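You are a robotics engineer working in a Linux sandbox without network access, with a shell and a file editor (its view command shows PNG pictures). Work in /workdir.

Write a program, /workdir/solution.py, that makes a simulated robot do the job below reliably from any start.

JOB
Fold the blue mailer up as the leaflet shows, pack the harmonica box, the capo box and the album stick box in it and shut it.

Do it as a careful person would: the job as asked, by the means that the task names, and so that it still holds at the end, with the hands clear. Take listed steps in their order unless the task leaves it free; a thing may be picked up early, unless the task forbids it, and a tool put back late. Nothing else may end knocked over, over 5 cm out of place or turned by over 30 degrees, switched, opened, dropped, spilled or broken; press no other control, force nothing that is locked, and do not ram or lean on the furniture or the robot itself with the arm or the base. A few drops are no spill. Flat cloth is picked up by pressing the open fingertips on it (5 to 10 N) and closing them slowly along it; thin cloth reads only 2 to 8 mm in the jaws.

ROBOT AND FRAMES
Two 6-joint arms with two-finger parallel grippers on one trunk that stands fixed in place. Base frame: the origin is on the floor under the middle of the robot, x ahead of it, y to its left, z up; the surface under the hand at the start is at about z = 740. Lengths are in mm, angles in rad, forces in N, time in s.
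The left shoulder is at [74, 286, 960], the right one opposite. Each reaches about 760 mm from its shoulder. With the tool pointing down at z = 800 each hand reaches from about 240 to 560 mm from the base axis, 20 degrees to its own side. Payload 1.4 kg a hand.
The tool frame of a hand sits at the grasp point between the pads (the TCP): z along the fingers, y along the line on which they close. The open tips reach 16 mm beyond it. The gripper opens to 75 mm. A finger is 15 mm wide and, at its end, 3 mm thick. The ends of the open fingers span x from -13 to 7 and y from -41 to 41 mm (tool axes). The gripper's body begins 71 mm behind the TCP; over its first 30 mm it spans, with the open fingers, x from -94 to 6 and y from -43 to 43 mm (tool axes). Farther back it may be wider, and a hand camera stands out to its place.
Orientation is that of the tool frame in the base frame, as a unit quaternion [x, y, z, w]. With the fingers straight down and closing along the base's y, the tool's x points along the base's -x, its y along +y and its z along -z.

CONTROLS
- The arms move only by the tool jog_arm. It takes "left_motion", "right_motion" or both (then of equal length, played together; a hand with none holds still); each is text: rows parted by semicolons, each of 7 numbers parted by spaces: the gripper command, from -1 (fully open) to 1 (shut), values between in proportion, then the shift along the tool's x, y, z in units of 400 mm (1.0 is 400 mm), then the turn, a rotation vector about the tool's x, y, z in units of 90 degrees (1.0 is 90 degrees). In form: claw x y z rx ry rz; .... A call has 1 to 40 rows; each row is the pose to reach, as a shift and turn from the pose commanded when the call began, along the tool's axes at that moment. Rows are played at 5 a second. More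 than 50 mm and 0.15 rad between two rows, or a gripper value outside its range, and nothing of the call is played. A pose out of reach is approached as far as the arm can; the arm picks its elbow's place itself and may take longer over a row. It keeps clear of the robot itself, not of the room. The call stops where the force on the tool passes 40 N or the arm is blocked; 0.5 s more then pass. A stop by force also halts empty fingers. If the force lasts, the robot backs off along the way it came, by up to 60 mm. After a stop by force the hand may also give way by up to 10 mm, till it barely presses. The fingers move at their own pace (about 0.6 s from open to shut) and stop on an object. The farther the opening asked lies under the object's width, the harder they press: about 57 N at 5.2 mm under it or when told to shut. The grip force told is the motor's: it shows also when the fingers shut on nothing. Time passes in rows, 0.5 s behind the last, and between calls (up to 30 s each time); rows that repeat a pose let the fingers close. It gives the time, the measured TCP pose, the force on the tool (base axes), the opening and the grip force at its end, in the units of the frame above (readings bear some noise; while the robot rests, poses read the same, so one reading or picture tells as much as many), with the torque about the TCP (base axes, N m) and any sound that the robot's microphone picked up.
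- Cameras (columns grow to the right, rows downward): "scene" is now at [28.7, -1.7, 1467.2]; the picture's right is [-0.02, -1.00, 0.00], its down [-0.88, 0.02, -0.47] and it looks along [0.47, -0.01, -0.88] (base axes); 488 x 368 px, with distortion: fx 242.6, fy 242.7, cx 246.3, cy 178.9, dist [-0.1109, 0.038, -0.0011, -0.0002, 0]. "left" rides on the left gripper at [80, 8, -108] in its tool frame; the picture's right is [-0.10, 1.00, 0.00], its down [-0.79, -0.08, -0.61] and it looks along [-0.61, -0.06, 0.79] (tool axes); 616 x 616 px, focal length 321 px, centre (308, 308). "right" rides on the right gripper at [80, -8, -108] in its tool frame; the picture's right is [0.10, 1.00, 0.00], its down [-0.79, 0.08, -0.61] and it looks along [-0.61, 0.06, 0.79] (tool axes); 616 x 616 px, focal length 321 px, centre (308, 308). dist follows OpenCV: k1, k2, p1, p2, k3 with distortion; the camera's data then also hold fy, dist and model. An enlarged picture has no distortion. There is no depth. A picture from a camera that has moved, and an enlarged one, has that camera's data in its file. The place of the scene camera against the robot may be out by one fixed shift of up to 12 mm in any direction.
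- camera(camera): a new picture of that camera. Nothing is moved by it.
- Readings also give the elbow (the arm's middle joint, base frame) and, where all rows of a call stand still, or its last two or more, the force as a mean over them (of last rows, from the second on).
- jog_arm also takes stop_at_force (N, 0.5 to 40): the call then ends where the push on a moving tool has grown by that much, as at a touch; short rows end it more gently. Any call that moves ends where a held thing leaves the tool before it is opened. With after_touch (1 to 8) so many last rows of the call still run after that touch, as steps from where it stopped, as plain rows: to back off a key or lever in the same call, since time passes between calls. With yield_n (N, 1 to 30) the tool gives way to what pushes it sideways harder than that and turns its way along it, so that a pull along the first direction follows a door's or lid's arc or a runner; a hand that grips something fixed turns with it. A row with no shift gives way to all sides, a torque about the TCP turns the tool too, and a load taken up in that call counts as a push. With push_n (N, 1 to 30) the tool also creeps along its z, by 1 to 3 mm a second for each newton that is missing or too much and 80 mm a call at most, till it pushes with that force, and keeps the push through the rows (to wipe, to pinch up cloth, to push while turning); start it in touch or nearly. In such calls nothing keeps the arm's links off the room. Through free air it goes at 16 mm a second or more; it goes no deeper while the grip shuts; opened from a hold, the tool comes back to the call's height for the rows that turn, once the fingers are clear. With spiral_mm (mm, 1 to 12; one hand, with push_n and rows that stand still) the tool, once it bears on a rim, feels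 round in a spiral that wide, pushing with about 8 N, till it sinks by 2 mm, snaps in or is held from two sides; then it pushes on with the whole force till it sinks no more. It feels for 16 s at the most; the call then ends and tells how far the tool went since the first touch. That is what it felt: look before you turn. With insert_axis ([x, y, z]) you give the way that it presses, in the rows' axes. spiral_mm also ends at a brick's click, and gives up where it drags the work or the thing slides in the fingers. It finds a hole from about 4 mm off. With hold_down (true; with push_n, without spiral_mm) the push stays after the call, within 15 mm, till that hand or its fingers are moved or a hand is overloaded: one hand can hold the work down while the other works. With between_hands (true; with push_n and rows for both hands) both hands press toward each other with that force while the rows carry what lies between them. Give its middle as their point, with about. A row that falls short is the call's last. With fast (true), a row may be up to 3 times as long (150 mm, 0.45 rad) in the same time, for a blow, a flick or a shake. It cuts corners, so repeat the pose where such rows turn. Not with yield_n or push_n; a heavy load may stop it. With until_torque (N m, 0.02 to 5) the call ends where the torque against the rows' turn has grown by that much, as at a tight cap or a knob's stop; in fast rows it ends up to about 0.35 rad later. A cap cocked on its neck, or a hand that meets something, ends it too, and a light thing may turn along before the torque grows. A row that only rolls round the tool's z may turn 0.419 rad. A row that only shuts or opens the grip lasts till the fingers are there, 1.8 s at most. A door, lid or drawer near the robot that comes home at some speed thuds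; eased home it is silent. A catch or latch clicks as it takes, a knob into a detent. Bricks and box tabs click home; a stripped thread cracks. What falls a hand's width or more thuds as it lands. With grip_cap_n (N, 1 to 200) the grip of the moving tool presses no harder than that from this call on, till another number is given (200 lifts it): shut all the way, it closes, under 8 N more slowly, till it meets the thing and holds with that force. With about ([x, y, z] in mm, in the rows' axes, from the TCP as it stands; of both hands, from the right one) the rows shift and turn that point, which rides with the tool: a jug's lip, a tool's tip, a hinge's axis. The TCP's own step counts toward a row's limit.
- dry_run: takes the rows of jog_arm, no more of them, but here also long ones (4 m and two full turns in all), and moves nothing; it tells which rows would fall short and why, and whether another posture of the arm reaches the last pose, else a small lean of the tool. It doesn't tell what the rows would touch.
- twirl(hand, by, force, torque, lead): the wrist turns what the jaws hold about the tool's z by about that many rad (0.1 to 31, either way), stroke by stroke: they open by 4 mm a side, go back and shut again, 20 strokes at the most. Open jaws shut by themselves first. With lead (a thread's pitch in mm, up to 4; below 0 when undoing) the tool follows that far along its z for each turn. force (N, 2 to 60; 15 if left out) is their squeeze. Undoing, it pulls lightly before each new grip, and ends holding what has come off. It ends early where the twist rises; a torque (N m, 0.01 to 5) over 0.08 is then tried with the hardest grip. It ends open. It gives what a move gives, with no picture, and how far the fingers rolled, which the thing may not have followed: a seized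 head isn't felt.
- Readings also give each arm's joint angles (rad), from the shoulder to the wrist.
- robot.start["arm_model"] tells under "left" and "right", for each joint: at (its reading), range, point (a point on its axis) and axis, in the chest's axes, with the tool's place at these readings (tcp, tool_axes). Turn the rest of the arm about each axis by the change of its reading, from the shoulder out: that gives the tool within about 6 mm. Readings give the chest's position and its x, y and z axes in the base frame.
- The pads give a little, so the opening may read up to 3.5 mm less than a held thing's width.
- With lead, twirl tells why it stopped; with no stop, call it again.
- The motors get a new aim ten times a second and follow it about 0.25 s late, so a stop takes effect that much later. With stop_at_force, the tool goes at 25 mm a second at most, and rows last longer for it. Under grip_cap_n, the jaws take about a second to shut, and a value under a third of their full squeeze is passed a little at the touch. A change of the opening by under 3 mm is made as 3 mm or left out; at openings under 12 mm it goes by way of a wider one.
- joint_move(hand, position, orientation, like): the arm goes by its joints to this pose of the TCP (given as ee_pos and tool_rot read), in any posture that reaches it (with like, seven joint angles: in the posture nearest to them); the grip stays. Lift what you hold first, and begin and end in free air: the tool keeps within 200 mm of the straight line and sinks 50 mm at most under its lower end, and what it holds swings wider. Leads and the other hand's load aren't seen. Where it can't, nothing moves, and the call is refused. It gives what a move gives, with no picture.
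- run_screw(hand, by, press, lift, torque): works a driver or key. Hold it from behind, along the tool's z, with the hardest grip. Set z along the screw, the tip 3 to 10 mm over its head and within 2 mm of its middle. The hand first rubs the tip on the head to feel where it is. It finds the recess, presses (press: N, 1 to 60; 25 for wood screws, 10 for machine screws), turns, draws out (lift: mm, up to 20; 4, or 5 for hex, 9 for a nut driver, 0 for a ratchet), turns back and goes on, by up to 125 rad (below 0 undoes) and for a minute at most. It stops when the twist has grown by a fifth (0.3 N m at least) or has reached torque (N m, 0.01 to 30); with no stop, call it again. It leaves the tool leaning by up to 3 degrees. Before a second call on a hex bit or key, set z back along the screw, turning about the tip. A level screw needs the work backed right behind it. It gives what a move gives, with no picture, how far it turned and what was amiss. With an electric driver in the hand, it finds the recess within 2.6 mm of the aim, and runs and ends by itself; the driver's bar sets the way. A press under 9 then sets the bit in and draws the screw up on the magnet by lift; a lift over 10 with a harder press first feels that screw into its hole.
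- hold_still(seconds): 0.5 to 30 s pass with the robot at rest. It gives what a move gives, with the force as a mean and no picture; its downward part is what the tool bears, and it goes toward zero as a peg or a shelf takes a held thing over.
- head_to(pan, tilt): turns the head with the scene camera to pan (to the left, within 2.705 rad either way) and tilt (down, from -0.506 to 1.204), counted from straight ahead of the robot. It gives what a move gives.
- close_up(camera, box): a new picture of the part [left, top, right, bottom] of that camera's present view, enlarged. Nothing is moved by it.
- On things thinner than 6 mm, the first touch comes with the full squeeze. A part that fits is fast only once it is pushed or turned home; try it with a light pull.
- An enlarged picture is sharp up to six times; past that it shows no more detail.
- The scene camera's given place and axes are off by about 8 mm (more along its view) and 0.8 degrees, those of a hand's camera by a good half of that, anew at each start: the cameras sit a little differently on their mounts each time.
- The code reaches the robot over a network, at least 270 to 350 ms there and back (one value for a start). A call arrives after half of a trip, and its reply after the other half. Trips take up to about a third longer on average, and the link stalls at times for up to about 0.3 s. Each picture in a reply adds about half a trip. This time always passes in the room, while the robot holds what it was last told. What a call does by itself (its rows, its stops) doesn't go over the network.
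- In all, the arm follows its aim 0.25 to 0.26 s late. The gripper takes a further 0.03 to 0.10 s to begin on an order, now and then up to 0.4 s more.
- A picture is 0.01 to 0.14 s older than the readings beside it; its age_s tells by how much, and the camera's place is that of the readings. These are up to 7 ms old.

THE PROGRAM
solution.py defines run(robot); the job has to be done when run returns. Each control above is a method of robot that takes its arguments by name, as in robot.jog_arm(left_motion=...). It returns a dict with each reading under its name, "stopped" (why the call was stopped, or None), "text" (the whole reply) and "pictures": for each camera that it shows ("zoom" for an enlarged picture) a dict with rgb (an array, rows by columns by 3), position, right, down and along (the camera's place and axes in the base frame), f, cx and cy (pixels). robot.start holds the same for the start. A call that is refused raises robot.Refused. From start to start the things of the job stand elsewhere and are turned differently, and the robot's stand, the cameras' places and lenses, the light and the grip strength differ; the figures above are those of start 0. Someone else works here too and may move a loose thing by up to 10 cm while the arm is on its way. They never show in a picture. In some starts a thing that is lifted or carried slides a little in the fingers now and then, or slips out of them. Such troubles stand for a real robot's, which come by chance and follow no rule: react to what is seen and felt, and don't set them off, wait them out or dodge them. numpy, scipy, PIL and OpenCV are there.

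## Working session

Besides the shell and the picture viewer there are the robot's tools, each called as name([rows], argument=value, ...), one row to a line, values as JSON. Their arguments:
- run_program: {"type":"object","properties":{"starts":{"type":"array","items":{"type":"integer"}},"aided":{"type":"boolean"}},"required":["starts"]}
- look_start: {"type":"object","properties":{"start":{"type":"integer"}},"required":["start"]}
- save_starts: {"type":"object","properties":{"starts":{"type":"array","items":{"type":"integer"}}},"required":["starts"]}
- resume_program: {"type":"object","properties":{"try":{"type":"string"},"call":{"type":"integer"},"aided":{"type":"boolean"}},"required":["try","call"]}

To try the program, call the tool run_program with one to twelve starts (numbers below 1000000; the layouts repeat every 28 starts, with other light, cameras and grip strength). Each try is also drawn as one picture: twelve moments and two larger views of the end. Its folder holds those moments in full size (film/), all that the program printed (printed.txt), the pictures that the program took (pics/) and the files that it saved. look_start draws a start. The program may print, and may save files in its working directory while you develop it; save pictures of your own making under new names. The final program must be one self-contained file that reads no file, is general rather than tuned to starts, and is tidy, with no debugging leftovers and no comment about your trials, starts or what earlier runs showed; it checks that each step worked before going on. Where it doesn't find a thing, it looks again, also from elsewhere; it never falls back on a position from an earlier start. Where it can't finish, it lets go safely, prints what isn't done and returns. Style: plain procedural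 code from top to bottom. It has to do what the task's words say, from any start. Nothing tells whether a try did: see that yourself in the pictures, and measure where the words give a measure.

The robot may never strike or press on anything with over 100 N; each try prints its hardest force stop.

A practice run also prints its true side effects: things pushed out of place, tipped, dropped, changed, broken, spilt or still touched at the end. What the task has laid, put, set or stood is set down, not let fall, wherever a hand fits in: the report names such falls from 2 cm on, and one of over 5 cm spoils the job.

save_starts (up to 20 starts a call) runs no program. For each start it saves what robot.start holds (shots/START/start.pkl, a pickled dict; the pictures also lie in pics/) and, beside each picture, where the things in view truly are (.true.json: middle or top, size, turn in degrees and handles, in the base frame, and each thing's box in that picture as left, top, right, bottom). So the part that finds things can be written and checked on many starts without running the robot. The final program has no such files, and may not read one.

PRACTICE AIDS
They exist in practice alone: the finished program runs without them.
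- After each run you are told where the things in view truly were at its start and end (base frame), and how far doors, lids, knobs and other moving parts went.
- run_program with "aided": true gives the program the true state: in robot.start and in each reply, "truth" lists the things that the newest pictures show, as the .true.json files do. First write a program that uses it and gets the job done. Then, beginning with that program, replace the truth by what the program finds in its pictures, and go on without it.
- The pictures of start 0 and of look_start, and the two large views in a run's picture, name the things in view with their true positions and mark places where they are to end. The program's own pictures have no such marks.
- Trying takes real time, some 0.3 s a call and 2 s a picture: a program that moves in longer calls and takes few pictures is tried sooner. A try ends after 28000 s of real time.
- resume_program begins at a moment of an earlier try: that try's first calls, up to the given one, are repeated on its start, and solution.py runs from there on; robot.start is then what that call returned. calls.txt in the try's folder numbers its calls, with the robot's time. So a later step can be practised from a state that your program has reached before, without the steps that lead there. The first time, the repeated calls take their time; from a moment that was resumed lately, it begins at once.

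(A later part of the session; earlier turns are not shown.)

run_program(starts=[3,4,5,6,7,9,10,11,12,13,14,25], aided=true)

```text
start 3: the program ran to its end; ended at 2345 s after 1041 calls; force stops 0; side effects: none; picture: runs/066_start3/film.png
truly, at the start (base frame, mm): blue mailer middle [303.0, 217.0, 741.0], turned -84.0 degrees; harmonica box middle [395.0, -142.0, 756.0], turned -33.0 degrees; blue mailer inside top [307.0, 218.0, 743.0], turned -84.0 degrees; capo box middle [356.0, -202.0, 756.0], turned -33.0 degrees; album stick box middle [317.0, -262.0, 756.0], turned -33.0 degrees; order board middle [356.0, -202.0, 744.0], turned -33.0 degrees; blue mailer right inner wall middle [328.0, 0.0, 741.0], turned to 0.0 degrees (shut 90.0, open 0.0); blue mailer right wall top middle [324.0, 39.0, 741.0], turned to 0.0 degrees (shut 90.0, open 0.0); blue mailer front wall middle [209.0, 207.0, 741.0], turned to 0.0 degrees (shut 90.0, open 0.0); blue mailer right outer wall middle [319.0, 78.0, 741.0], turned to -0.0 degrees (shut 90.0, open 0.0); blue mailer right front ear middle [224.0, 81.0, 741.0], turned to -0.0 degrees (shut 90.0, open 0.0); blue mailer back wall middle [398.0, 228.0, 741.0], turned to -0.0 degrees (shut 90.0, open 0.0); blue mailer right back ear middle [411.0, 102.0, 741.0], turned to 0.0 degrees (shut 90.0, open 0.0); blue mailer left outer wall middle [287.0, 357.0, 741.0], turned to -0.0 degrees (shut 90.0, open 0.0); blue mailer left front ear middle [195.0, 332.0, 741.0], turned to -0.0 degrees (shut 90.0, open 0.0); blue mailer left back ear middle [383.0, 354.0, 741.0], turned to 0.0 degrees (shut 90.0, open 0.0)
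truly, at the end (base frame, mm): blue mailer middle [444.0, 192.0, 741.0], turned -88.0 degrees; harmonica box middle [478.0, 186.0, 751.0], turned 92.0 degrees; blue mailer inside top [448.0, 192.0, 743.0], turned -88.0 degrees; capo box middle [429.0, 227.0, 751.0], turned 92.0 degrees; album stick box middle [430.0, 139.0, 751.0], turned 93.0 degrees; blue mailer left wall top middle [441.0, 292.0, 815.0], turned to 88.7 degrees (shut 90.0, open 0.0); blue mailer left front ear middle [408.0, 291.0, 777.0], turned to 89.5 degrees (shut 90.0, open 0.0); blue mailer left lid wing middle [439.0, 283.0, 796.0], turned to 93.1 degrees (shut 90.0, open 0.0); blue mailer left outer wall middle [441.0, 296.0, 778.0], turned to 89.6 degrees (shut 90.0, open 0.0); blue mailer left inner wall middle [441.0, 289.0, 779.0], turned to 90.8 degrees (shut 90.0, open 0.0); purple mini plug middle [442.0, 707.0, 754.0], turned 90.0 degrees; blue mailer tuck flap middle [389.0, 190.0, 798.0], turned to 97.2 degrees (shut 90.0, open 0.0); blue mailer lid middle [446.0, 192.0, 823.0], turned to 81.2 degrees (shut 90.0, open 0.0); blue mailer front wall middle [385.0, 190.0, 778.0], turned to 89.4 degrees (shut 90.0, open 0.0); order board middle [356.0, -202.0, 744.0], turned -33.0 degrees; blue mailer back wall middle [503.0, 194.0, 778.0], turned to 90.4 degrees (shut 90.0, open 0.0)
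truly, parts that move: blue mailer right inner wall turns from 90 (shut) to 0 (open) degrees: 0 at the start, 0 to 122.2 on the way, 90.7 at the end; blue mailer right wall top turns from 90 (shut) to 0 (open) degrees: 0 at the start, -1.4 to 89.8 on the way, 88.7 at the end; blue mailer front wall turns from 90 (shut) to 0 (open) degrees: 0 at the start, 0 to 131 on the way, 89.4 at the end; blue mailer right outer wall turns from 90 (shut) to 0 (open) degrees: -0 at the start, -0 to 90.4 on the way, 89.6 at the end; blue mailer right front ear turns from 90 (shut) to 0 (open) degrees: -0 at the start, -1.1 to 149.9 on the way, 89.5 at the end; blue mailer back wall turns from 90 (shut) to 0 (open) degrees: -0 at the start, -0 to 148.4 on the way, 90.4 at the end; blue mailer right back ear turns from 90 (shut) to 0 (open) degrees: 0 at the start, -28.7 to 142 on the way, 89.5 at the end; blue mailer left outer wall turns from 90 (shut) to 0 (open) degrees: -0 at the start, -0.3 to 90.4 on the way, 89.6 at the end
done

start 4: the program ran to its end; ended at 1826 s after 853 calls; force stops 0; side effects: none; picture: runs/066_start4/film.png
truly, at the start (base frame, mm): blue mailer middle [305.0, 52.0, 741.0], turned -114.0 degrees; harmonica box middle [281.0, -259.0, 756.0], turned 47.0 degrees; blue mailer inside top [309.0, 50.0, 743.0], turned -114.0 degrees; capo box middle [334.0, -309.0, 756.0], turned 47.0 degrees; album stick box middle [387.0, -358.0, 756.0], turned 47.0 degrees; blue mailer right outer wall middle [248.0, -76.0, 741.0], turned to -0.0 degrees (shut 90.0, open 0.0); blue mailer front wall middle [218.0, 91.0, 741.0], turned to 0.0 degrees (shut 90.0, open 0.0); blue mailer right front ear middle [167.0, -25.0, 741.0],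 turned to -0.0 degrees (shut 90.0, open 0.0); blue mailer back wall middle [392.0, 13.0, 741.0], turned to -0.0 degrees (shut 90.0, open 0.0); blue mailer right wall top middle [232.0, -112.0, 741.0], turned to 0.0 degrees (shut 90.0, open 0.0); blue mailer right back ear middle [339.0, -102.0, 741.0], turned to 0.0 degrees (shut 90.0, open 0.0); blue mailer right inner wall middle [215.0, -148.0, 741.0], turned to 0.0 degrees (shut 90.0, open 0.0); order board middle [334.0, -309.0, 744.0], turned 47.0 degrees; blue mailer left outer wall middle [362.0, 180.0, 741.0], turned to -0.0 degrees (shut 90.0, open 0.0); blue mailer left front ear middle [271.0, 206.0, 741.0], turned to -0.0 degrees (shut 90.0, open 0.0); blue mailer lid middle [478.0, -25.0, 741.0], turned to -0.0 degrees (shut 90.0, open 0.0)
truly, at the end (base frame, mm): blue mailer middle [418.0, 209.0, 741.0], turned -84.0 degrees; harmonica box middle [454.0, 213.0, 751.0], turned 97.0 degrees; capo box middle [402.0, 235.0, 751.0], turned 95.0 degrees; album stick box middle [413.0, 160.0, 759.0], turned 95.0 degrees; blue mailer left wall top middle [408.0, 308.0, 815.0], turned to 89.5 degrees (shut 90.0, open 0.0); blue mailer left front ear middle [375.0, 305.0, 777.0], turned to 89.5 degrees (shut 90.0, open 0.0); blue mailer left outer wall middle [407.0, 312.0, 778.0], turned to 89.6 degrees (shut 90.0, open 0.0); purple mini plug middle [442.0, 607.0, 754.0], turned 90.0 degrees; blue mailer left inner wall middle [408.0, 304.0, 779.0], turned to 89.9 degrees (shut 90.0, open 0.0); blue mailer left lid wing middle [410.0, 299.0, 785.0], turned to 93.6 degrees (shut 90.0, open 0.0); order board middle [334.0, -309.0, 744.0], turned 47.0 degrees; red mini plug middle [442.0, 639.0, 754.0], turned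 90.0 degrees; green mini plug middle [442.0, 671.0, 754.0], turned 90.0 degrees; blue mailer lid middle [418.0, 209.0, 812.0], turned to 91.3 degrees (shut 90.0, open 0.0); blue mailer front wall middle [359.0, 203.0, 778.0], turned to 89.3 degrees (shut 90.0, open 0.0); blue mailer tuck flap middle [362.0, 203.0, 777.0], turned to 88.4 degrees (shut 90.0, open 0.0)
truly, parts that move: blue mailer right outer wall turns from 90 (shut) to 0 (open) degrees: -0 at the start, -0 to 90.4 on the way, 89.6 at the end; blue mailer front wall turns from 90 (shut) to 0 (open) degrees: 0 at the start, 0 to 137.6 on the way, 89.3 at the end; blue mailer right front ear turns from 90 (shut) to 0 (open) degrees: -0 at the start, -5.5 to 148.9 on the way, 89.5 at the end; blue mailer back wall turns from 90 (shut) to 0 (open) degrees: -0 at the start, -0 to 147 on the way, 91 at the end; blue mailer right wall top turns from 90 (shut) to 0 (open) degrees: 0 at the start, -1.4 to 89.9 on the way, 89.2 at the end; blue mailer right back ear turns from 90 (shut) to 0 (open) degrees: 0 at the start, -25.6 to 143.3 on the way, 89.5 at the end; blue mailer right inner wall turns from 90 (shut) to 0 (open) degrees: 0 at the start, 0 to 136.1 on the way, 90.2 at the end; blue mailer left outer wall turns from 90 (shut) to 0 (open) degrees: -0 at the start, -0 to 90.4 on the way, 89.6 at the end
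done

start 5: the program ran to its end; ended at 1951 s after 877 calls; force stops 0; side effects: none; picture: runs/066_start5/film.png
truly, at the start (base frame, mm): blue mailer middle [313.0, 104.0, 741.0], turned -122.0 degrees; harmonica box middle [246.0, -402.0, 756.0], turned 124.0 degrees; blue mailer inside top [316.0, 102.0, 743.0], turned -122.0 degrees; capo box middle [306.0, -362.0, 756.0], turned 124.0 degrees; album stick box middle [366.0, -322.0, 756.0], turned 124.0 degrees; blue mailer right outer wall middle [239.0, -15.0, 741.0], turned to -0.0 degrees (shut 90.0, open 0.0); order board middle [306.0, -362.0, 744.0], turned 124.0 degrees; blue mailer right wall top middle [218.0, -49.0, 741.0], turned to 0.0 degrees (shut 90.0, open 0.0); blue mailer right back ear middle [326.0, -53.0, 741.0], turned to 0.0 degrees (shut 90.0, open 0.0); blue mailer right front ear middle [166.0, 46.0, 741.0], turned to -0.0 degrees (shut 90.0, open 0.0); blue mailer right inner wall middle [197.0, -83.0, 741.0], turned to 0.0 degrees (shut 90.0, open 0.0); blue mailer back wall middle [394.0, 53.0, 741.0], turned to -0.0 degrees (shut 90.0, open 0.0); blue mailer front wall middle [232.0, 154.0, 741.0], turned to 0.0 degrees (shut 90.0, open 0.0); blue mailer right lid wing middle [411.0, -97.0, 741.0], turned to 0.0 degrees (shut 90.0, open 0.0); blue mailer lid middle [474.0, 4.0, 741.0], turned to -0.0 degrees (shut 90.0, open 0.0); blue mailer left back ear middle [459.0, 162.0, 741.0], turned to 0.0 degrees (shut 90.0, open 0.0)
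truly, at the end (base frame, mm): blue mailer middle [406.0, 276.0, 741.0], turned -83.0 degrees; harmonica box middle [441.0, 283.0, 751.0], turned -81.0 degrees; capo box middle [386.0, 310.0, 751.0], turned -83.0 degrees; album stick box middle [401.0, 224.0, 751.0], turned -83.0 degrees; blue mailer left wall top middle [394.0, 375.0, 815.0], turned to 88.8 degrees (shut 90.0, open 0.0); blue mailer left lid wing middle [393.0, 365.0, 796.0], turned to 93.1 degrees (shut 90.0, open 0.0); blue mailer left front ear middle [362.0, 371.0, 777.0], turned to 89.5 degrees (shut 90.0, open 0.0); blue mailer left outer wall middle [394.0, 379.0, 778.0], turned to 89.6 degrees (shut 90.0, open 0.0); blue mailer left inner wall middle [395.0, 371.0, 779.0], turned to 90.7 degrees (shut 90.0, open 0.0); order board middle [306.0, -362.0, 744.0], turned 124.0 degrees; purple mini plug middle [442.0, 557.0, 754.0], turned 90.0 degrees; red mini plug middle [442.0, 589.0, 754.0], turned 90.0 degrees; blue mailer lid middle [407.0, 276.0, 823.0], turned to 80.8 degrees (shut 90.0, open 0.0); blue mailer tuck flap middle [350.0, 269.0, 798.0], turned to 97.7 degrees (shut 90.0, open 0.0); blue mailer front wall middle [347.0, 269.0, 778.0], turned to 89.2 degrees (shut 90.0, open 0.0); blue mailer back wall middle [464.0, 283.0, 778.0], turned to 90.9 degrees (shut 90.0, open 0.0)
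truly, parts that move: blue mailer right outer wall turns from 90 (shut) to 0 (open) degrees: -0 at the start, -0 to 90.4 on the way, 89.6 at the end; blue mailer right wall top turns from 90 (shut) to 0 (open) degrees: 0 at the start, -1.9 to 90.2 on the way, 88.7 at the end; blue mailer right back ear turns from 90 (shut) to 0 (open) degrees: 0 at the start, -27.1 to 144.1 on the way, 89.5 at the end; blue mailer right front ear turns from 90 (shut) to 0 (open) degrees: -0 at the start, -6.2 to 147.7 on the way, 89.5 at the end; blue mailer right inner wall turns from 90 (shut) to 0 (open) degrees: 0 at the start, 0 to 136.4 on the way, 90.8 at the end; blue mailer back wall turns from 90 (shut) to 0 (open) degrees: -0 at the start, -0 to 147.4 on the way, 90.9 at the end; blue mailer front wall turns from 90 (shut) to 0 (open) degrees: 0 at the start, 0 to 138 on the way, 89.2 at the end; blue mailer right lid wing turns from 90 (shut) to 0 (open) degrees: 0 at the start, 0 to 158.4 on the way, 94.3 at the end
done

start 6: the program ran to its end; ended at 2231 s after 1010 calls; force stops 0; side effects: none; picture: runs/066_start6/film.png
truly, at the start (base frame, mm): blue mailer middle [363.0, 214.0, 741.0], turned -98.0 degrees; harmonica box middle [430.0, -303.0, 756.0], turned -135.0 degrees; blue mailer inside top [367.0, 213.0, 743.0], turned -98.0 degrees; capo box middle [379.0, -252.0, 756.0], turned -135.0 degrees; album stick box middle [328.0, -201.0, 756.0], turned -135.0 degrees; order board middle [379.0, -252.0, 744.0], turned -135.0 degrees; blue mailer right outer wall middle [344.0, 75.0, 741.0], turned to -0.0 degrees (shut 90.0, open 0.0); blue mailer right front ear middle [253.0, 101.0, 741.0], turned to -0.0 degrees (shut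 90.0, open 0.0); blue mailer right wall top middle [339.0, 36.0, 741.0], turned to 0.0 degrees (shut 90.0, open 0.0); blue mailer front wall middle [268.0, 226.0, 741.0], turned to 0.0 degrees (shut 90.0, open 0.0); blue mailer right inner wall middle [334.0, -3.0, 741.0], turned to 0.0 degrees (shut 90.0, open 0.0); blue mailer right back ear middle [439.0, 76.0, 741.0], turned to 0.0 degrees (shut 90.0, open 0.0); blue mailer back wall middle [457.0, 201.0, 741.0], turned to -0.0 degrees (shut 90.0, open 0.0); blue mailer right lid wing middle [534.0, 70.0, 741.0], turned to 0.0 degrees (shut 90.0, open 0.0); blue mailer left front ear middle [286.0, 352.0, 741.0], turned to -0.0 degrees (shut 90.0, open 0.0); blue mailer left outer wall middle [381.0, 353.0, 741.0], turned to -0.0 degrees (shut 90.0, open 0.0)
truly, at the end (base frame, mm): blue mailer middle [552.0, 115.0, 741.0], turned -104.0 degrees; harmonica box middle [584.0, 105.0, 751.0], turned -101.0 degrees; blue mailer inside top [556.0, 114.0, 743.0], turned -104.0 degrees; capo box middle [538.0, 157.0, 751.0], turned -101.0 degrees; album stick box middle [524.0, 66.0, 751.0], turned -103.0 degrees; purple mini plug middle [492.0, 657.0, 754.0], turned 90.0 degrees; order board middle [379.0, -252.0, 744.0], turned -135.0 degrees; red mini plug middle [492.0, 689.0, 754.0], turned 90.0 degrees; green mini plug middle [492.0, 721.0, 754.0], turned 90.0 degrees; blue mailer left lid wing middle [573.0, 203.0, 837.0], turned to 92.2 degrees (shut 90.0, open 0.0); blue mailer tuck flap middle [503.0, 127.0, 885.0], turned to 69.0 degrees (shut 90.0, open 0.0); blue mailer left wall top middle [576.0, 212.0, 815.0], turned to 84.9 degrees (shut 90.0, open 0.0); blue mailer left outer wall middle [576.0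, 215.0, 778.0], turned to 89.6 degrees (shut 90.0, open 0.0)
truly, parts that move: blue mailer right outer wall turns from 90 (shut) to 0 (open) degrees: -0 at the start, -0 to 90.4 on the way, 89.6 at the end; blue mailer right front ear turns from 90 (shut) to 0 (open) degrees: -0 at the start, -6.5 to 151.5 on the way, 89.5 at the end; blue mailer right wall top turns from 90 (shut) to 0 (open) degrees: 0 at the start, -2.8 to 91.4 on the way, 90 at the end; blue mailer front wall turns from 90 (shut) to 0 (open) degrees: 0 at the start, 0 to 138.2 on the way, 90.7 at the end; blue mailer right inner wall turns from 90 (shut) to 0 (open) degrees: 0 at the start, 0 to 134.4 on the way, 89.1 at the end; blue mailer right back ear turns from 90 (shut) to 0 (open) degrees: 0 at the start, -23.3 to 139.5 on the way, 89.5 at the end; blue mailer back wall turns from 90 (shut) to 0 (open) degrees: -0 at the start, -0 to 146.2 on the way, 91 at the end; blue mailer right lid wing turns from 90 (shut) to 0 (open) degrees: 0 at the start, -2.8 to 158 on the way, 93.2 at the end
TROUBLE in shut t=2140 the lid does not stay shut
TROUBLE in shut t=2230 the front wall could not be gripped

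start 7: the program ran to its end; ended at 1807 s after 857 calls; force stops 1, the hardest at 42 N; side effects: none; picture: runs/066_start7/film.png
truly, at the start (base frame, mm): blue mailer middle [446.0, 190.0, 741.0], turned -74.0 degrees; harmonica box middle [520.0, -323.0, 756.0], turned -154.0 degrees; blue mailer inside top [449.0, 191.0, 743.0], turned -74.0 degrees; capo box middle [489.0, -258.0, 756.0], turned -154.0 degrees; album stick box middle [458.0, -193.0, 756.0], turned -154.0 degrees; blue mailer right front ear middle [389.0, 43.0, 741.0], turned to -0.0 degrees (shut 90.0, open 0.0); blue mailer front wall middle [354.0, 164.0, 741.0], turned to 0.0 degrees (shut 90.0, open 0.0); blue mailer right outer wall middle [483.0, 55.0, 741.0], turned to -0.0 degrees (shut 90.0, open 0.0); blue mailer right wall top middle [494.0, 17.0, 741.0], turned to 0.0 degrees (shut 90.0, open 0.0); order board middle [489.0, -258.0, 744.0], turned -154.0 degrees; blue mailer right inner wall middle [504.0, -21.0, 741.0], turned to 0.0 degrees (shut 90.0, open 0.0); blue mailer left front ear middle [321.0, 287.0, 741.0], turned to -0.0 degrees (shut 90.0, open 0.0); blue mailer right back ear middle [570.0, 93.0, 741.0], turned to 0.0 degrees (shut 90.0, open 0.0); blue mailer back wall middle [538.0, 216.0, 741.0], turned to -0.0 degrees (shut 90.0, open 0.0); blue mailer left outer wall middle [408.0, 325.0, 741.0], turned to -0.0 degrees (shut 90.0, open 0.0); blue mailer left wall top middle [397.0, 363.0, 741.0], turned to 0.0 degrees (shut 90.0, open 0.0)
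truly, at the end (base frame, mm): blue mailer middle [380.0, 253.0, 741.0], turned -79.0 degrees; harmonica box middle [417.0, 260.0, 751.0], turned -78.0 degrees; capo box middle [361.0, 288.0, 751.0], turned -79.0 degrees; album stick box middle [375.0, 203.0, 751.0], turned -79.0 degrees; blue mailer left wall top middle [362.0, 351.0, 815.0], turned to 89.5 degrees (shut 90.0, open 0.0); blue mailer left front ear middle [329.0, 345.0, 777.0], turned to 89.5 degrees (shut 90.0, open 0.0); blue mailer left outer wall middle [361.0, 354.0, 778.0], turned to 89.6 degrees (shut 90.0, open 0.0); blue mailer left lid wing middle [365.0, 342.0, 785.0], turned to 94.1 degrees (shut 90.0, open 0.0); blue mailer left inner wall middle [363.0, 347.0, 779.0], turned to 89.9 degrees (shut 90.0, open 0.0); blue mailer lid middle [381.0, 253.0, 812.0], turned to 91.3 degrees (shut 90.0, open 0.0); blue mailer front wall middle [322.0, 242.0, 778.0], turned to 89.3 degrees (shut 90.0, open 0.0); blue mailer tuck flap middle [325.0, 242.0, 777.0], turned to 88.4 degrees (shut 90.0, open 0.0); blue mailer back wall middle [438.0, 264.0, 778.0], turned to 91.0 degrees (shut 90.0, open 0.0); order board middle [489.0, -258.0, 744.0], turned -154.0 degrees; blue mailer right wall top middle [399.0, 154.0, 815.0], turned to 89.0 degrees (shut 90.0, open 0.0); blue mailer right lid wing middle [399.0, 164.0, 785.0], turned to 93.3 degrees (shut 90.0, open 0.0)
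truly, parts that move: blue mailer right front ear turns from 90 (shut) to 0 (open) degrees: -0 at the start, -7.1 to 149.3 on the way, 89.5 at the end; blue mailer front wall turns from 90 (shut) to 0 (open) degrees: 0 at the start, 0 to 138.5 on the way, 89.3 at the end; blue mailer right outer wall turns from 90 (shut) to 0 (open) degrees: -0 at the start, -0 to 90.4 on the way, 89.6 at the end; blue mailer right wall top turns from 90 (shut) to 0 (open) degrees: 0 at the start, -2.1 to 90.5 on the way, 89 at the end; blue mailer right inner wall turns from 90 (shut) to 0 (open) degrees: 0 at the start, -0.1 to 136.3 on the way, 90.5 at the end; blue mailer left front ear turns from 90 (shut) to 0 (open) degrees: -0 at the start, -7.1 to 150.6 on the way, 89.5 at the end; blue mailer right back ear turns from 90 (shut) to 0 (open) degrees: 0 at the start, -24.7 to 146.7 on the way, 89.5 at the end; blue mailer back wall turns from 90 (shut) to 0 (open) degrees: -0 at the start, -0.1 to 146.7 on the way, 91 at the end
done

start 9: the program ran to its end; ended at 1756 s after 808 calls; force stops 0; side effects: none; picture: runs/066_start9/film.png
truly, at the start (base frame, mm): blue mailer middle [357.0, 87.0, 741.0], turned -105.0 degrees; harmonica box middle [329.0, -275.0, 756.0], turned 52.0 degrees; blue mailer inside top [361.0, 86.0, 743.0], turned -105.0 degrees; capo box middle [385.0, -319.0, 756.0], turned 52.0 degrees; album stick box middle [442.0, -364.0, 756.0], turned 52.0 degrees; blue mailer right front ear middle [233.0, -10.0, 741.0], turned to -0.0 degrees (shut 90.0, open 0.0); blue mailer right outer wall middle [320.0, -48.0, 741.0], turned to -0.0 degrees (shut 90.0, open 0.0); blue mailer front wall middle [265.0, 112.0,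 741.0], turned to 0.0 degrees (shut 90.0, open 0.0); blue mailer right wall top middle [309.0, -87.0, 741.0], turned to 0.0 degrees (shut 90.0, open 0.0); blue mailer right inner wall middle [299.0, -125.0, 741.0], turned to 0.0 degrees (shut 90.0, open 0.0); blue mailer right back ear middle [414.0, -60.0, 741.0], turned to 0.0 degrees (shut 90.0, open 0.0); order board middle [385.0, -319.0, 744.0], turned 52.0 degrees; blue mailer back wall middle [449.0, 61.0, 741.0], turned to -0.0 degrees (shut 90.0, open 0.0); blue mailer left front ear middle [300.0, 234.0, 741.0], turned to -0.0 degrees (shut 90.0, open 0.0); blue mailer left outer wall middle [394.0, 222.0, 741.0], turned to -0.0 degrees (shut 90.0, open 0.0); blue mailer right lid wing middle [508.0, -79.0, 741.0], turned to 0.0 degrees (shut 90.0, open 0.0)
truly, at the end (base frame, mm): blue mailer middle [405.0, 298.0, 741.0], turned -84.0 degrees; harmonica box middle [443.0, 300.0, 751.0], turned 95.0 degrees; capo box middle [390.0, 333.0, 751.0], turned 96.0 degrees; album stick box middle [401.0, 246.0, 751.0], turned 97.0 degrees; blue mailer left wall top middle [395.0, 398.0, 815.0], turned to 88.4 degrees (shut 90.0, open 0.0); blue mailer left front ear middle [363.0, 394.0, 777.0], turned to 89.5 degrees (shut 90.0, open 0.0); blue mailer left outer wall middle [395.0, 401.0, 778.0], turned to 89.6 degrees (shut 90.0, open 0.0); blue mailer left lid wing middle [398.0, 388.0, 785.0], turned to 93.2 degrees (shut 90.0, open 0.0); blue mailer left inner wall middle [396.0, 394.0, 779.0], turned to 91.1 degrees (shut 90.0, open 0.0); blue mailer lid middle [406.0, 298.0, 812.0], turned to 91.2 degrees (shut 90.0, open 0.0); blue mailer front wall middle [346.0, 292.0, 778.0], turned to 89.3 degrees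 (shut 90.0, open 0.0); blue mailer tuck flap middle [349.0, 292.0, 777.0], turned to 88.4 degrees (shut 90.0, open 0.0); order board middle [386.0, -319.0, 744.0], turned 52.0 degrees; purple mini plug middle [492.0, 557.0, 754.0], turned 90.0 degrees; red mini plug middle [492.0, 589.0, 754.0], turned 90.0 degrees; blue mailer back wall middle [463.0, 304.0, 778.0], turned to 91.0 degrees (shut 90.0, open 0.0)
truly, parts that move: blue mailer right front ear turns from 90 (shut) to 0 (open) degrees: -0 at the start, -7 to 149.8 on the way, 89.5 at the end; blue mailer right outer wall turns from 90 (shut) to 0 (open) degrees: -0 at the start, -0.1 to 90.4 on the way, 89.6 at the end; blue mailer front wall turns from 90 (shut) to 0 (open) degrees: 0 at the start, 0 to 138.4 on the way, 89.3 at the end; blue mailer right wall top turns from 90 (shut) to 0 (open) degrees: 0 at the start, -2.3 to 90.8 on the way, 90.2 at the end; blue mailer right inner wall turns from 90 (shut) to 0 (open) degrees: 0 at the start, 0 to 132.7 on the way, 89.3 at the end; blue mailer right back ear turns from 90 (shut) to 0 (open) degrees: 0 at the start, -22.5 to 143.6 on the way, 89.5 at the end; blue mailer back wall turns from 90 (shut) to 0 (open) degrees: -0 at the start, -0.1 to 145.9 on the way, 91 at the end; blue mailer left front ear turns from 90 (shut) to 0 (open) degrees: -0 at the start, -7 to 149.3 on the way, 89.5 at the end
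done

start 10: the program ran to its end; ended at 1791 s after 825 calls; force stops 0; side effects: none; picture: runs/066_start10/film.png
truly, at the start (base frame, mm): blue mailer middle [314.0, 137.0, 741.0], turned -107.0 degrees; harmonica box middle [407.0, -192.0, 756.0], turned -64.0 degrees; blue mailer inside top [318.0, 136.0, 743.0], turned -107.0 degrees; capo box middle [343.0, -224.0, 756.0], turned -64.0 degrees; album stick box middle [278.0, -256.0, 756.0], turned -64.0 degrees; blue mailer back wall middle [406.0, 109.0, 741.0], turned to -0.0 degrees (shut 90.0, open 0.0); blue mailer right outer wall middle [273.0, 3.0, 741.0], turned to -0.0 degrees (shut 90.0, open 0.0); blue mailer right back ear middle [367.0, -11.0, 741.0], turned to 0.0 degrees (shut 90.0, open 0.0); blue mailer front wall middle [223.0, 165.0, 741.0], turned to 0.0 degrees (shut 90.0, open 0.0); blue mailer right wall top middle [261.0, -35.0, 741.0], turned to 0.0 degrees (shut 90.0, open 0.0); blue mailer right front ear middle [187.0, 44.0, 741.0], turned to -0.0 degrees (shut 90.0, open 0.0); blue mailer right inner wall middle [250.0, -72.0, 741.0], turned to 0.0 degrees (shut 90.0, open 0.0); blue mailer lid middle [495.0, 81.0, 741.0], turned to -0.0 degrees (shut 90.0, open 0.0); blue mailer right lid wing middle [460.0, -33.0, 741.0], turned to 0.0 degrees (shut 90.0, open 0.0); blue mailer left back ear middle [442.0, 230.0, 741.0], turned to 0.0 degrees (shut 90.0, open 0.0); blue mailer left outer wall middle [356.0, 271.0, 741.0], turned to -0.0 degrees (shut 90.0, open 0.0)
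truly, at the end (base frame, mm): blue mailer middle [399.0, 259.0, 741.0], turned -84.0 degrees; harmonica box middle [434.0, 259.0, 751.0], turned 96.0 degrees; capo box middle [380.0, 294.0, 751.0], turned 96.0 degrees; album stick box middle [392.0, 210.0, 751.0], turned 96.0 degrees; blue mailer left wall top middle [388.0, 359.0, 815.0], turned to 88.9 degrees (shut 90.0, open 0.0); blue mailer left front ear middle [355.0, 355.0, 777.0], turned to 89.5 degrees (shut 90.0, open 0.0); blue mailer left outer wall middle [388.0, 362.0, 778.0], turned to 89.6 degrees (shut 90.0, open 0.0); blue mailer left lid wing middle [390.0, 350.0, 785.0], turned to 92.5 degrees (shut 90.0, open 0.0); blue mailer left inner wall middle [388.0, 355.0, 779.0], turned to 90.5 degrees (shut 90.0, open 0.0); blue mailer lid middle [399.0, 259.0, 812.0], turned to 91.3 degrees (shut 90.0, open 0.0); purple mini plug middle [442.0, 657.0, 754.0], turned 90.0 degrees; blue mailer front wall middle [340.0, 253.0, 778.0], turned to 89.3 degrees (shut 90.0, open 0.0); blue mailer tuck flap middle [343.0, 253.0, 777.0], turned to 88.4 degrees (shut 90.0, open 0.0); red mini plug middle [442.0, 689.0, 754.0], turned 90.0 degrees; blue mailer back wall middle [457.0, 265.0, 778.0], turned to 91.0 degrees (shut 90.0, open 0.0); green mini plug middle [442.0, 721.0, 754.0], turned 90.0 degrees
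truly, parts that move: blue mailer back wall turns from 90 (shut) to 0 (open) degrees: -0 at the start, -0 to 146.4 on the way, 91 at the end; blue mailer right outer wall turns from 90 (shut) to 0 (open) degrees: -0 at the start, -0 to 90.4 on the way, 89.6 at the end; blue mailer right back ear turns from 90 (shut) to 0 (open) degrees: 0 at the start, -23.9 to 140.5 on the way, 89.5 at the end; blue mailer front wall turns from 90 (shut) to 0 (open) degrees: 0 at the start, 0 to 138.2 on the way, 89.3 at the end; blue mailer right wall top turns from 90 (shut) to 0 (open) degrees: 0 at the start, -1.6 to 88.8 on the way, 87.8 at the end; blue mailer right front ear turns from 90 (shut) to 0 (open) degrees: -0 at the start, -6.5 to 150.6 on the way, 89.5 at the end; blue mailer right inner wall turns from 90 (shut) to 0 (open) degrees: 0 at the start, 0 to 133.7 on the way, 91.6 at the end; blue mailer lid turns from 90 (shut) to 0 (open) degrees: -0 at the start, -3.7 to 91.3 on the way, 91.3 at the end
done

start 11: the program ran to its end; ended at 1885 s after 833 calls; force stops 0; side effects: none; picture: runs/066_start11/film.png
truly, at the start (base frame, mm): blue mailer middle [360.0, 163.0, 741.0], turned -58.0 degrees; harmonica box middle [441.0, -131.0, 756.0], turned -17.0 degrees; blue mailer inside top [363.0, 165.0, 743.0], turned -58.0 degrees; capo box middle [420.0, -200.0, 756.0], turned -17.0 degrees; album stick box middle [399.0, -269.0, 756.0], turned -17.0 degrees; blue mailer front wall middle [280.0, 112.0, 741.0], turned to 0.0 degrees (shut 90.0, open 0.0); order board middle [420.0, -200.0, 744.0], turned -17.0 degrees; blue mailer right front ear middle [348.0, 6.0, 741.0], turned to -0.0 degrees (shut 90.0, open 0.0);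 blue mailer left front ear middle [213.0, 219.0, 741.0], turned to -0.0 degrees (shut 90.0, open 0.0); blue mailer right outer wall middle [435.0, 45.0, 741.0], turned to -0.0 degrees (shut 90.0, open 0.0); blue mailer right inner wall middle [478.0, -22.0, 741.0], turned to 0.0 degrees (shut 90.0, open 0.0); blue mailer left outer wall middle [285.0, 281.0, 741.0], turned to -0.0 degrees (shut 90.0, open 0.0); blue mailer right wall top middle [456.0, 11.0, 741.0], turned to 0.0 degrees (shut 90.0, open 0.0); blue mailer back wall middle [441.0, 215.0, 741.0], turned to -0.0 degrees (shut 90.0, open 0.0); blue mailer left wall top middle [263.0, 315.0, 741.0], turned to 0.0 degrees (shut 90.0, open 0.0); blue mailer right back ear middle [507.0, 107.0, 741.0], turned to 0.0 degrees (shut 90.0, open 0.0)
truly, at the end (base frame, mm): blue mailer middle [430.0, 260.0, 741.0], turned -82.0 degrees; harmonica box middle [464.0, 264.0, 751.0], turned 98.0 degrees; capo box middle [409.0, 292.0, 751.0], turned 98.0 degrees; album stick box middle [422.0, 211.0, 751.0], turned 98.0 degrees; blue mailer left wall top middle [416.0, 359.0, 815.0], turned to 88.9 degrees (shut 90.0, open 0.0); blue mailer left front ear middle [383.0, 355.0, 777.0], turned to 89.5 degrees (shut 90.0, open 0.0); blue mailer left outer wall middle [415.0, 363.0, 778.0], turned to 89.6 degrees (shut 90.0, open 0.0); blue mailer left lid wing middle [419.0, 350.0, 785.0], turned to 93.2 degrees (shut 90.0, open 0.0); blue mailer left inner wall middle [416.0, 356.0, 779.0], turned to 90.5 degrees (shut 90.0, open 0.0); blue mailer lid middle [430.0, 260.0, 812.0], turned to 91.3 degrees (shut 90.0, open 0.0); blue mailer front wall middle [371.0, 252.0, 778.0], turned to 89.3 degrees (shut 90.0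, open 0.0); blue mailer tuck flap middle [374.0, 252.0, 777.0], turned to 88.4 degrees (shut 90.0, open 0.0); blue mailer back wall middle [488.0, 268.0, 778.0], turned to 91.0 degrees (shut 90.0, open 0.0); purple mini plug middle [492.0, 707.0, 754.0], turned 90.0 degrees; red mini plug middle [492.0, 739.0, 754.0], turned 90.0 degrees; blue mailer right wall top middle [444.0, 161.0, 815.0], turned to 81.1 degrees (shut 90.0, open 0.0)
truly, parts that move: blue mailer front wall turns from 90 (shut) to 0 (open) degrees: 0 at the start, 0 to 136.9 on the way, 89.3 at the end; blue mailer right front ear turns from 90 (shut) to 0 (open) degrees: -0 at the start, -4.4 to 147.5 on the way, 89.5 at the end; blue mailer left front ear turns from 90 (shut) to 0 (open) degrees: -0 at the start, -4.4 to 146.2 on the way, 89.5 at the end; blue mailer right outer wall turns from 90 (shut) to 0 (open) degrees: -0 at the start, -0 to 90.3 on the way, 89.7 at the end; blue mailer right inner wall turns from 90 (shut) to 0 (open) degrees: 0 at the start, 0 to 134.4 on the way, 98.2 at the end; blue mailer left outer wall turns from 90 (shut) to 0 (open) degrees: -0 at the start, -0.1 to 90.4 on the way, 89.6 at the end; blue mailer right wall top turns from 90 (shut) to 0 (open) degrees: 0 at the start, -1.6 to 82.1 on the way, 81.1 at the end; blue mailer back wall turns from 90 (shut) to 0 (open) degrees: -0 at the start, -0 to 146.5 on the way, 91 at the end
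done

start 12: the program ran to its end; ended at 1980 s after 939 calls; force stops 0; side effects: none; picture: runs/066_start12/film.png
truly, at the start (base frame, mm): blue mailer middle [332.0, 58.0, 741.0], turned -111.0 degrees; harmonica box middle [237.0, -261.0, 756.0], turned 61.0 degrees; blue mailer inside top [335.0, 56.0, 743.0], turned -111.0 degrees; capo box middle [300.0, -296.0, 756.0], turned 61.0 degrees; album stick box middle [363.0, -331.0, 756.0], turned 61.0 degrees; blue mailer front wall middle [243.0, 92.0, 741.0], turned to 0.0 degrees (shut 90.0, open 0.0); blue mailer right front ear middle [199.0, -27.0, 741.0], turned to -0.0 degrees (shut 90.0, open 0.0); blue mailer right outer wall middle [282.0, -73.0, 741.0], turned to -0.0 degrees (shut 90.0, open 0.0); blue mailer right wall top middle [268.0, -110.0, 741.0], turned to 0.0 degrees (shut 90.0, open 0.0); blue mailer back wall middle [421.0, 24.0, 741.0], turned to -0.0 degrees (shut 90.0, open 0.0); order board middle [300.0, -296.0, 744.0], turned 61.0 degrees; blue mailer right back ear middle [375.0, -94.0, 741.0], turned to 0.0 degrees (shut 90.0, open 0.0); blue mailer right inner wall middle [254.0, -147.0, 741.0], turned to 0.0 degrees (shut 90.0, open 0.0); blue mailer left front ear middle [289.0, 209.0, 741.0], turned to -0.0 degrees (shut 90.0, open 0.0); blue mailer left outer wall middle [381.0, 189.0, 741.0], turned to -0.0 degrees (shut 90.0, open 0.0); blue mailer left back ear middle [465.0, 142.0, 741.0], turned to 0.0 degrees (shut 90.0, open 0.0)
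truly, at the end (base frame, mm): blue mailer middle [513.0, 213.0, 741.0], turned -108.0 degrees; harmonica box middle [542.0, 220.0, 751.0], turned 80.0 degrees; capo box middle [498.0, 265.0, 751.0], turned 77.0 degrees; album stick box middle [483.0, 172.0, 751.0], turned 73.0 degrees; purple mini plug middle [442.0, 557.0, 754.0], turned 90.0 degrees; red mini plug middle [442.0, 589.0, 754.0], turned 90.0 degrees; green mini plug middle [442.0, 621.0, 754.0], turned 90.0 degrees; order board middle [300.0, -296.0, 744.0], turned 61.0 degrees; blue mailer tuck flap middle [465.0, 229.0, 884.0], turned to 70.1 degrees (shut 90.0, open 0.0); blue mailer left lid wing middle [541.0, 299.0, 837.0], turned to 93.5 degrees (shut 90.0, open 0.0); blue mailer left wall top middle [545.0, 308.0, 815.0], turned to 89.7 degrees (shut 90.0, open 0.0); blue mailer front wall middle [458.0, 231.0, 778.0], turned to 90.7 degrees (shut 90.0, open 0.0); blue mailer left outer wall middle [546.0, 311.0, 778.0], turned to 89.6 degrees (shut 90.0, open 0.0); blue mailer left inner wall middle [544.0, 304.0, 779.0], turned to 89.7 degrees (shut 90.0, open 0.0); purple mini lead middle [595.0, 557.0, 751.0]; red mini lead middle [595.0, 589.0, 751.0]
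truly, parts that move: blue mailer front wall turns from 90 (shut) to 0 (open) degrees: 0 at the start, 0 to 140.4 on the way, 90.7 at the end; blue mailer right front ear turns from 90 (shut) to 0 (open) degrees: -0 at the start, -11.2 to 150.3 on the way, 89.5 at the end; blue mailer right outer wall turns from 90 (shut) to 0 (open) degrees: -0 at the start, -1.9 to 90.4 on the way, 89.6 at the end; blue mailer right wall top turns from 90 (shut) to 0 (open) degrees: 0 at the start, -5 to 87.2 on the way, 86.1 at the end; blue mailer back wall turns from 90 (shut) to 0 (open) degrees: -0 at the start, -0.2 to 146.6 on the way, 90.9 at the end; blue mailer right back ear turns from 90 (shut) to 0 (open) degrees: 0 at the start, -24.4 to 146 on the way, 89.5 at the end; blue mailer right inner wall turns from 90 (shut) to 0 (open) degrees: 0 at the start, 0 to 136 on the way, 93.1 at the end; blue mailer left front ear turns from 90 (shut) to 0 (open) degrees: -0 at the start, -11.2 to 149.4 on the way, 89.5 at the end
TROUBLE in shut t=1898 the lid does not stay shut
TROUBLE in shut t=1980 the front wall could not be gripped

start 13: the program ran to its end; ended at 1827 s after 835 calls; force stops 0; side effects: none; picture: runs/066_start13/film.png
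truly, at the start (base frame, mm): blue mailer middle [314.0, 256.0, 741.0], turned -85.0 degrees; harmonica box middle [358.0, -136.0, 756.0], turned -68.0 degrees; blue mailer inside top [318.0, 256.0, 743.0], turned -85.0 degrees; capo box middle [292.0, -163.0, 756.0], turned -68.0 degrees; album stick box middle [225.0, -190.0, 756.0], turned -68.0 degrees; blue mailer right outer wall middle [325.0, 116.0, 741.0], turned to -0.0 degrees (shut 90.0, open 0.0); blue mailer right back ear middle [418.0, 138.0, 741.0], turned to 0.0 degrees (shut 90.0, open 0.0); blue mailer back wall middle [409.0, 264.0, 741.0], turned to -0.0 degrees (shut 90.0, open 0.0); blue mailer right wall top middle [329.0, 77.0, 741.0], turned to 0.0 degrees (shut 90.0, open 0.0); blue mailer right front ear middle [230.0, 122.0, 741.0], turned to -0.0 degrees (shut 90.0, open 0.0); blue mailer front wall middle [219.0, 248.0, 741.0], turned to 0.0 degrees (shut 90.0, open 0.0); blue mailer right inner wall middle [332.0, 38.0, 741.0], turned to 0.0 degrees (shut 90.0, open 0.0); blue mailer right lid wing middle [512.0, 153.0, 741.0], turned to 0.0 degrees (shut 90.0, open 0.0); order board middle [292.0, -163.0, 744.0], turned -68.0 degrees; blue mailer lid middle [503.0, 272.0, 741.0], turned to -0.0 degrees (shut 90.0, open 0.0); blue mailer left back ear middle [397.0, 390.0, 741.0], turned to 0.0 degrees (shut 90.0, open 0.0)
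truly, at the end (base frame, mm): blue mailer middle [404.0, 253.0, 741.0], turned -84.0 degrees; harmonica box middle [442.0, 258.0, 751.0], turned 96.0 degrees; blue mailer inside top [408.0, 253.0, 743.0], turned -84.0 degrees; blue mailer left wall top middle [394.0, 353.0, 814.0], turned to 91.5 degrees (shut 90.0, open 0.0); blue mailer left front ear middle [361.0, 349.0, 777.0], turned to 89.5 degrees (shut 90.0, open 0.0); blue mailer left outer wall middle [394.0, 356.0, 778.0], turned to 89.6 degrees (shut 90.0, open 0.0); blue mailer left lid wing middle [396.0, 344.0, 785.0], turned to 91.0 degrees (shut 90.0, open 0.0); blue mailer left inner wall middle [394.0, 349.0, 778.0], turned to 87.9 degrees (shut 90.0, open 0.0); blue mailer lid middle [405.0, 253.0, 812.0], turned to 91.3 degrees (shut 90.0, open 0.0); blue mailer front wall middle [345.0, 247.0, 778.0], turned to 89.3 degrees (shut 90.0, open 0.0); blue mailer tuck flap middle [348.0, 247.0, 777.0], turned to 88.4 degrees (shut 90.0, open 0.0); purple mini plug middle [442.0, 707.0, 754.0], turned 90.0 degrees; blue mailer back wall middle [462.0, 259.0, 778.0], turned to 91.0 degrees (shut 90.0, open 0.0); red mini plug middle [442.0, 739.0, 754.0], turned 90.0 degrees; blue mailer right wall top middle [415.0, 153.0, 815.0], turned to 89.3 degrees (shut 90.0, open 0.0); blue mailer right lid wing middle [415.0, 162.0, 785.0], turned to 89.9 degrees (shut 90.0, open 0.0)
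truly, parts that move: blue mailer right outer wall turns from 90 (shut) to 0 (open) degrees: -0 at the start, -0 to 90.4 on the way, 89.6 at the end; blue mailer right back ear turns from 90 (shut) to 0 (open) degrees: 0 at the start, -25.9 to 138.9 on the way, 89.5 at the end; blue mailer back wall turns from 90 (shut) to 0 (open) degrees: -0 at the start, -0 to 147.1 on the way, 91 at the end; blue mailer right wall top turns from 90 (shut) to 0 (open) degrees: 0 at the start, -1.7 to 89.8 on the way, 89.3 at the end; blue mailer right front ear turns from 90 (shut) to 0 (open) degrees: -0 at the start, -0 to 155.4 on the way, 89.6 at the end; blue mailer front wall turns from 90 (shut) to 0 (open) degrees: 0 at the start, 0 to 132.7 on the way, 89.3 at the end; blue mailer right inner wall turns from 90 (shut) to 0 (open) degrees: 0 at the start, 0 to 131.6 on the way, 90.1 at the end; blue mailer right lid wing turns from 90 (shut) to 0 (open) degrees: 0 at the start, 0 to 151.6 on the way, 89.9 at the end
done

start 14: the program ran to its end; ended at 1905 s after 866 calls; force stops 0; side effects: none; picture: runs/066_start14/film.png
truly, at the start (base frame, mm): blue mailer middle [299.0, 196.0, 741.0], turned -73.0 degrees; harmonica box middle [314.0, -205.0, 756.0], turned -18.0 degrees; blue mailer inside top [303.0, 197.0, 743.0], turned -73.0 degrees; capo box middle [291.0, -274.0, 756.0], turned -18.0 degrees; album stick box middle [269.0, -342.0, 756.0], turned -18.0 degrees; blue mailer right front ear middle [247.0, 47.0, 741.0], turned to -0.0 degrees (shut 90.0, open 0.0); blue mailer right outer wall middle [341.0, 62.0, 741.0], turned to -0.0 degrees (shut 90.0, open 0.0); order board middle [291.0, -274.0, 744.0], turned -18.0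 degrees; blue mailer right wall top middle [353.0, 24.0, 741.0], turned to 0.0 degrees (shut 90.0, open 0.0); blue mailer front wall middle [208.0, 167.0, 741.0], turned to 0.0 degrees (shut 90.0, open 0.0); blue mailer right inner wall middle [364.0, -13.0, 741.0], turned to 0.0 degrees (shut 90.0, open 0.0); blue mailer right back ear middle [426.0, 104.0, 741.0], turned to 0.0 degrees (shut 90.0, open 0.0); blue mailer back wall middle [390.0, 225.0, 741.0], turned to -0.0 degrees (shut 90.0, open 0.0); blue mailer left front ear middle [171.0, 288.0, 741.0], turned to -0.0 degrees (shut 90.0, open 0.0); blue mailer right lid wing middle [515.0, 139.0, 741.0], turned to 0.0 degrees (shut 90.0, open 0.0); blue mailer left outer wall middle [257.0, 330.0, 741.0], turned to -0.0 degrees (shut 90.0, open 0.0)
truly, at the end (base frame, mm): blue mailer middle [389.0, 308.0, 741.0], turned -83.0 degrees; harmonica box middle [423.0, 321.0, 751.0], turned 100.0 degrees; capo box middle [369.0, 346.0, 751.0], turned 97.0 degrees; album stick box middle [381.0, 264.0, 751.0], turned 97.0 degrees; blue mailer left wall top middle [377.0, 408.0, 815.0], turned to 90.1 degrees (shut 90.0, open 0.0); blue mailer left front ear middle [344.0, 404.0, 777.0], turned to 89.5 degrees (shut 90.0, open 0.0); blue mailer left outer wall middle [376.0, 411.0, 778.0], turned to 89.6 degrees (shut 90.0, open 0.0); blue mailer left lid wing middle [380.0, 398.0, 785.0], turned to 94.0 degrees (shut 90.0, open 0.0); blue mailer left inner wall middle [377.0, 404.0, 779.0], turned to 89.3 degrees (shut 90.0, open 0.0); blue mailer lid middle [389.0, 308.0, 812.0], turned to 91.3 degrees (shut 90.0, open 0.0); blue mailer front wall middle [330.0, 301.0, 778.0], turned to 89.3 degrees (shut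 90.0, open 0.0); blue mailer tuck flap middle [333.0, 301.0, 777.0], turned to 88.4 degrees (shut 90.0, open 0.0); blue mailer back wall middle [447.0, 315.0, 778.0], turned to 91.0 degrees (shut 90.0, open 0.0); purple mini plug middle [442.0, 657.0, 754.0], turned 90.0 degrees; order board middle [291.0, -274.0, 744.0], turned -18.0 degrees; red mini plug middle [442.0, 689.0, 754.0], turned 90.0 degrees
truly, parts that move: blue mailer right front ear turns from 90 (shut) to 0 (open) degrees: -0 at the start, -0.8 to 151.7 on the way, 89.5 at the end; blue mailer right outer wall turns from 90 (shut) to 0 (open) degrees: -0 at the start, -0 to 90.4 on the way, 89.6 at the end; blue mailer right wall top turns from 90 (shut) to 0 (open) degrees: 0 at the start, -2.7 to 89.6 on the way, 88.2 at the end; blue mailer front wall turns from 90 (shut) to 0 (open) degrees: 0 at the start, 0 to 134.6 on the way, 89.3 at the end; blue mailer right inner wall turns from 90 (shut) to 0 (open) degrees: 0 at the start, 0 to 136.7 on the way, 91.2 at the end; blue mailer right back ear turns from 90 (shut) to 0 (open) degrees: 0 at the start, -22.3 to 142.1 on the way, 89.5 at the end; blue mailer back wall turns from 90 (shut) to 0 (open) degrees: -0 at the start, -0 to 145.8 on the way, 91 at the end; blue mailer left front ear turns from 90 (shut) to 0 (open) degrees: -0 at the start, -0.8 to 148.7 on the way, 89.5 at the end
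done

start 25: the program ran to its end; ended at 637 s after 280 calls; force stops 0; side effects: none; picture: runs/066_start25/film.png
truly, at the start (base frame, mm): blue mailer middle [311.0, 284.0, 741.0], turned -73.0 degrees; harmonica box middle [272.0, -109.0, 756.0], turned 64.0 degrees; blue mailer inside top [315.0, 285.0, 743.0], turned -73.0 degrees; capo box middle [336.0, -141.0, 756.0], turned 64.0 degrees; album stick box middle [401.0, -172.0, 756.0], turned 64.0 degrees; order board middle [336.0, -141.0, 744.0], turned 64.0 degrees; blue mailer right inner wall middle [374.0, 74.0, 741.0], turned to 0.0 degrees (shut 90.0, open 0.0); blue mailer right front ear middle [257.0, 136.0, 741.0], turned to -0.0 degrees (shut 90.0, open 0.0); blue mailer right outer wall middle [351.0, 150.0, 741.0], turned to -0.0 degrees (shut 90.0, open 0.0); blue mailer front wall middle [220.0, 257.0, 741.0], turned to 0.0 degrees (shut 90.0, open 0.0); blue mailer right wall top middle [363.0, 112.0, 741.0], turned to 0.0 degrees (shut 90.0, open 0.0); blue mailer right back ear middle [438.0, 190.0, 741.0], turned to 0.0 degrees (shut 90.0, open 0.0); blue mailer back wall middle [403.0, 311.0, 741.0], turned to -0.0 degrees (shut 90.0, open 0.0); blue mailer left front ear middle [185.0, 378.0, 741.0], turned to -0.0 degrees (shut 90.0, open 0.0); blue mailer left outer wall middle [271.0, 418.0, 741.0], turned to -0.0 degrees (shut 90.0, open 0.0); blue mailer right lid wing middle [527.0, 224.0, 741.0], turned to 0.0 degrees (shut 90.0, open 0.0)
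truly, at the end (base frame, mm): blue mailer middle [314.0, 312.0, 742.0], turned -104.0 degrees; harmonica box middle [272.0, -109.0, 756.0], turned 64.0 degrees; blue mailer inside top [318.0, 311.0, 743.0], turned -104.0 degrees; capo box middle [336.0, -141.0, 756.0], turned 64.0 degrees; album stick box middle [401.0, -172.0, 756.0], turned 64.0 degrees; blue mailer left front ear middle [254.0, 456.0, 751.0], turned to 0.0 degrees (shut 90.0, open 0.0); blue mailer left inner wall middle [366.0, 523.0, 751.0], turned to 16.2 degrees (shut 90.0, open 0.0); blue mailer left wall top middle [357.0, 486.0, 742.0], turned to -1.5 degrees (shut 90.0, open 0.0); blue mailer left outer wall middle [347.0, 448.0, 742.0], turned to 0.1 degrees (shut 90.0, open 0.0); blue mailer front wall middle [223.0, 334.0, 751.0], turned to 15.0 degrees (shut 90.0, open 0.0); blue mailer left back ear middle [436.0, 412.0, 742.0], turned to 0.1 degrees (shut 90.0, open 0.0); blue mailer back wall middle [407.0, 289.0, 742.0], turned to -0.0 degrees (shut 90.0, open 0.0); blue mailer left lid wing middle [526.0, 382.0, 749.0], turned to 16.4 degrees (shut 90.0, open 0.0); blue mailer right front ear middle [194.0, 211.0, 751.0], turned to 0.0 degrees (shut 90.0, open 0.0); blue mailer lid middle [499.0, 267.0, 741.0], turned to 0.0 degrees (shut 90.0, open 0.0); blue mailer right outer wall middle [281.0, 175.0, 742.0], turned to 0.0 degrees (shut 90.0, open 0.0)
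truly, parts that move: blue mailer right inner wall turns from 90 (shut) to 0 (open) degrees: 0 at the start, 0 to 48.4 on the way, 17.8 at the end; blue mailer right front ear turns from 90 (shut) to 0 (open) degrees: -0 at the start, -0 to -0 on the way, 0 at the end; blue mailer right outer wall turns from 90 (shut) to 0 (open) degrees: -0 at the start, -0 to 0.1 on the way, 0 at the end; blue mailer front wall turns from 90 (shut) to 0 (open) degrees: 0 at the start, 0 to 44.2 on the way, 15 at the end; blue mailer right wall top turns from 90 (shut) to 0 (open) degrees: 0 at the start, -2 to 0.4 on the way, 0.2 at the end; blue mailer right back ear turns from 90 (shut) to 0 (open) degrees: 0 at the start, 0 to 0 on the way, 0 at the end; blue mailer back wall turns from 90 (shut) to 0 (open) degrees: -0 at the start, -0 to -0 on the way, -0 at the end; blue mailer left front ear turns from 90 (shut) to 0 (open) degrees: -0 at the start, -0 to -0 on the way, 0 at the end
TROUBLE in walls t=519 a place is out of the left hand's reach
TROUBLE in walls t=635 a place is out of the left hand's reach
```

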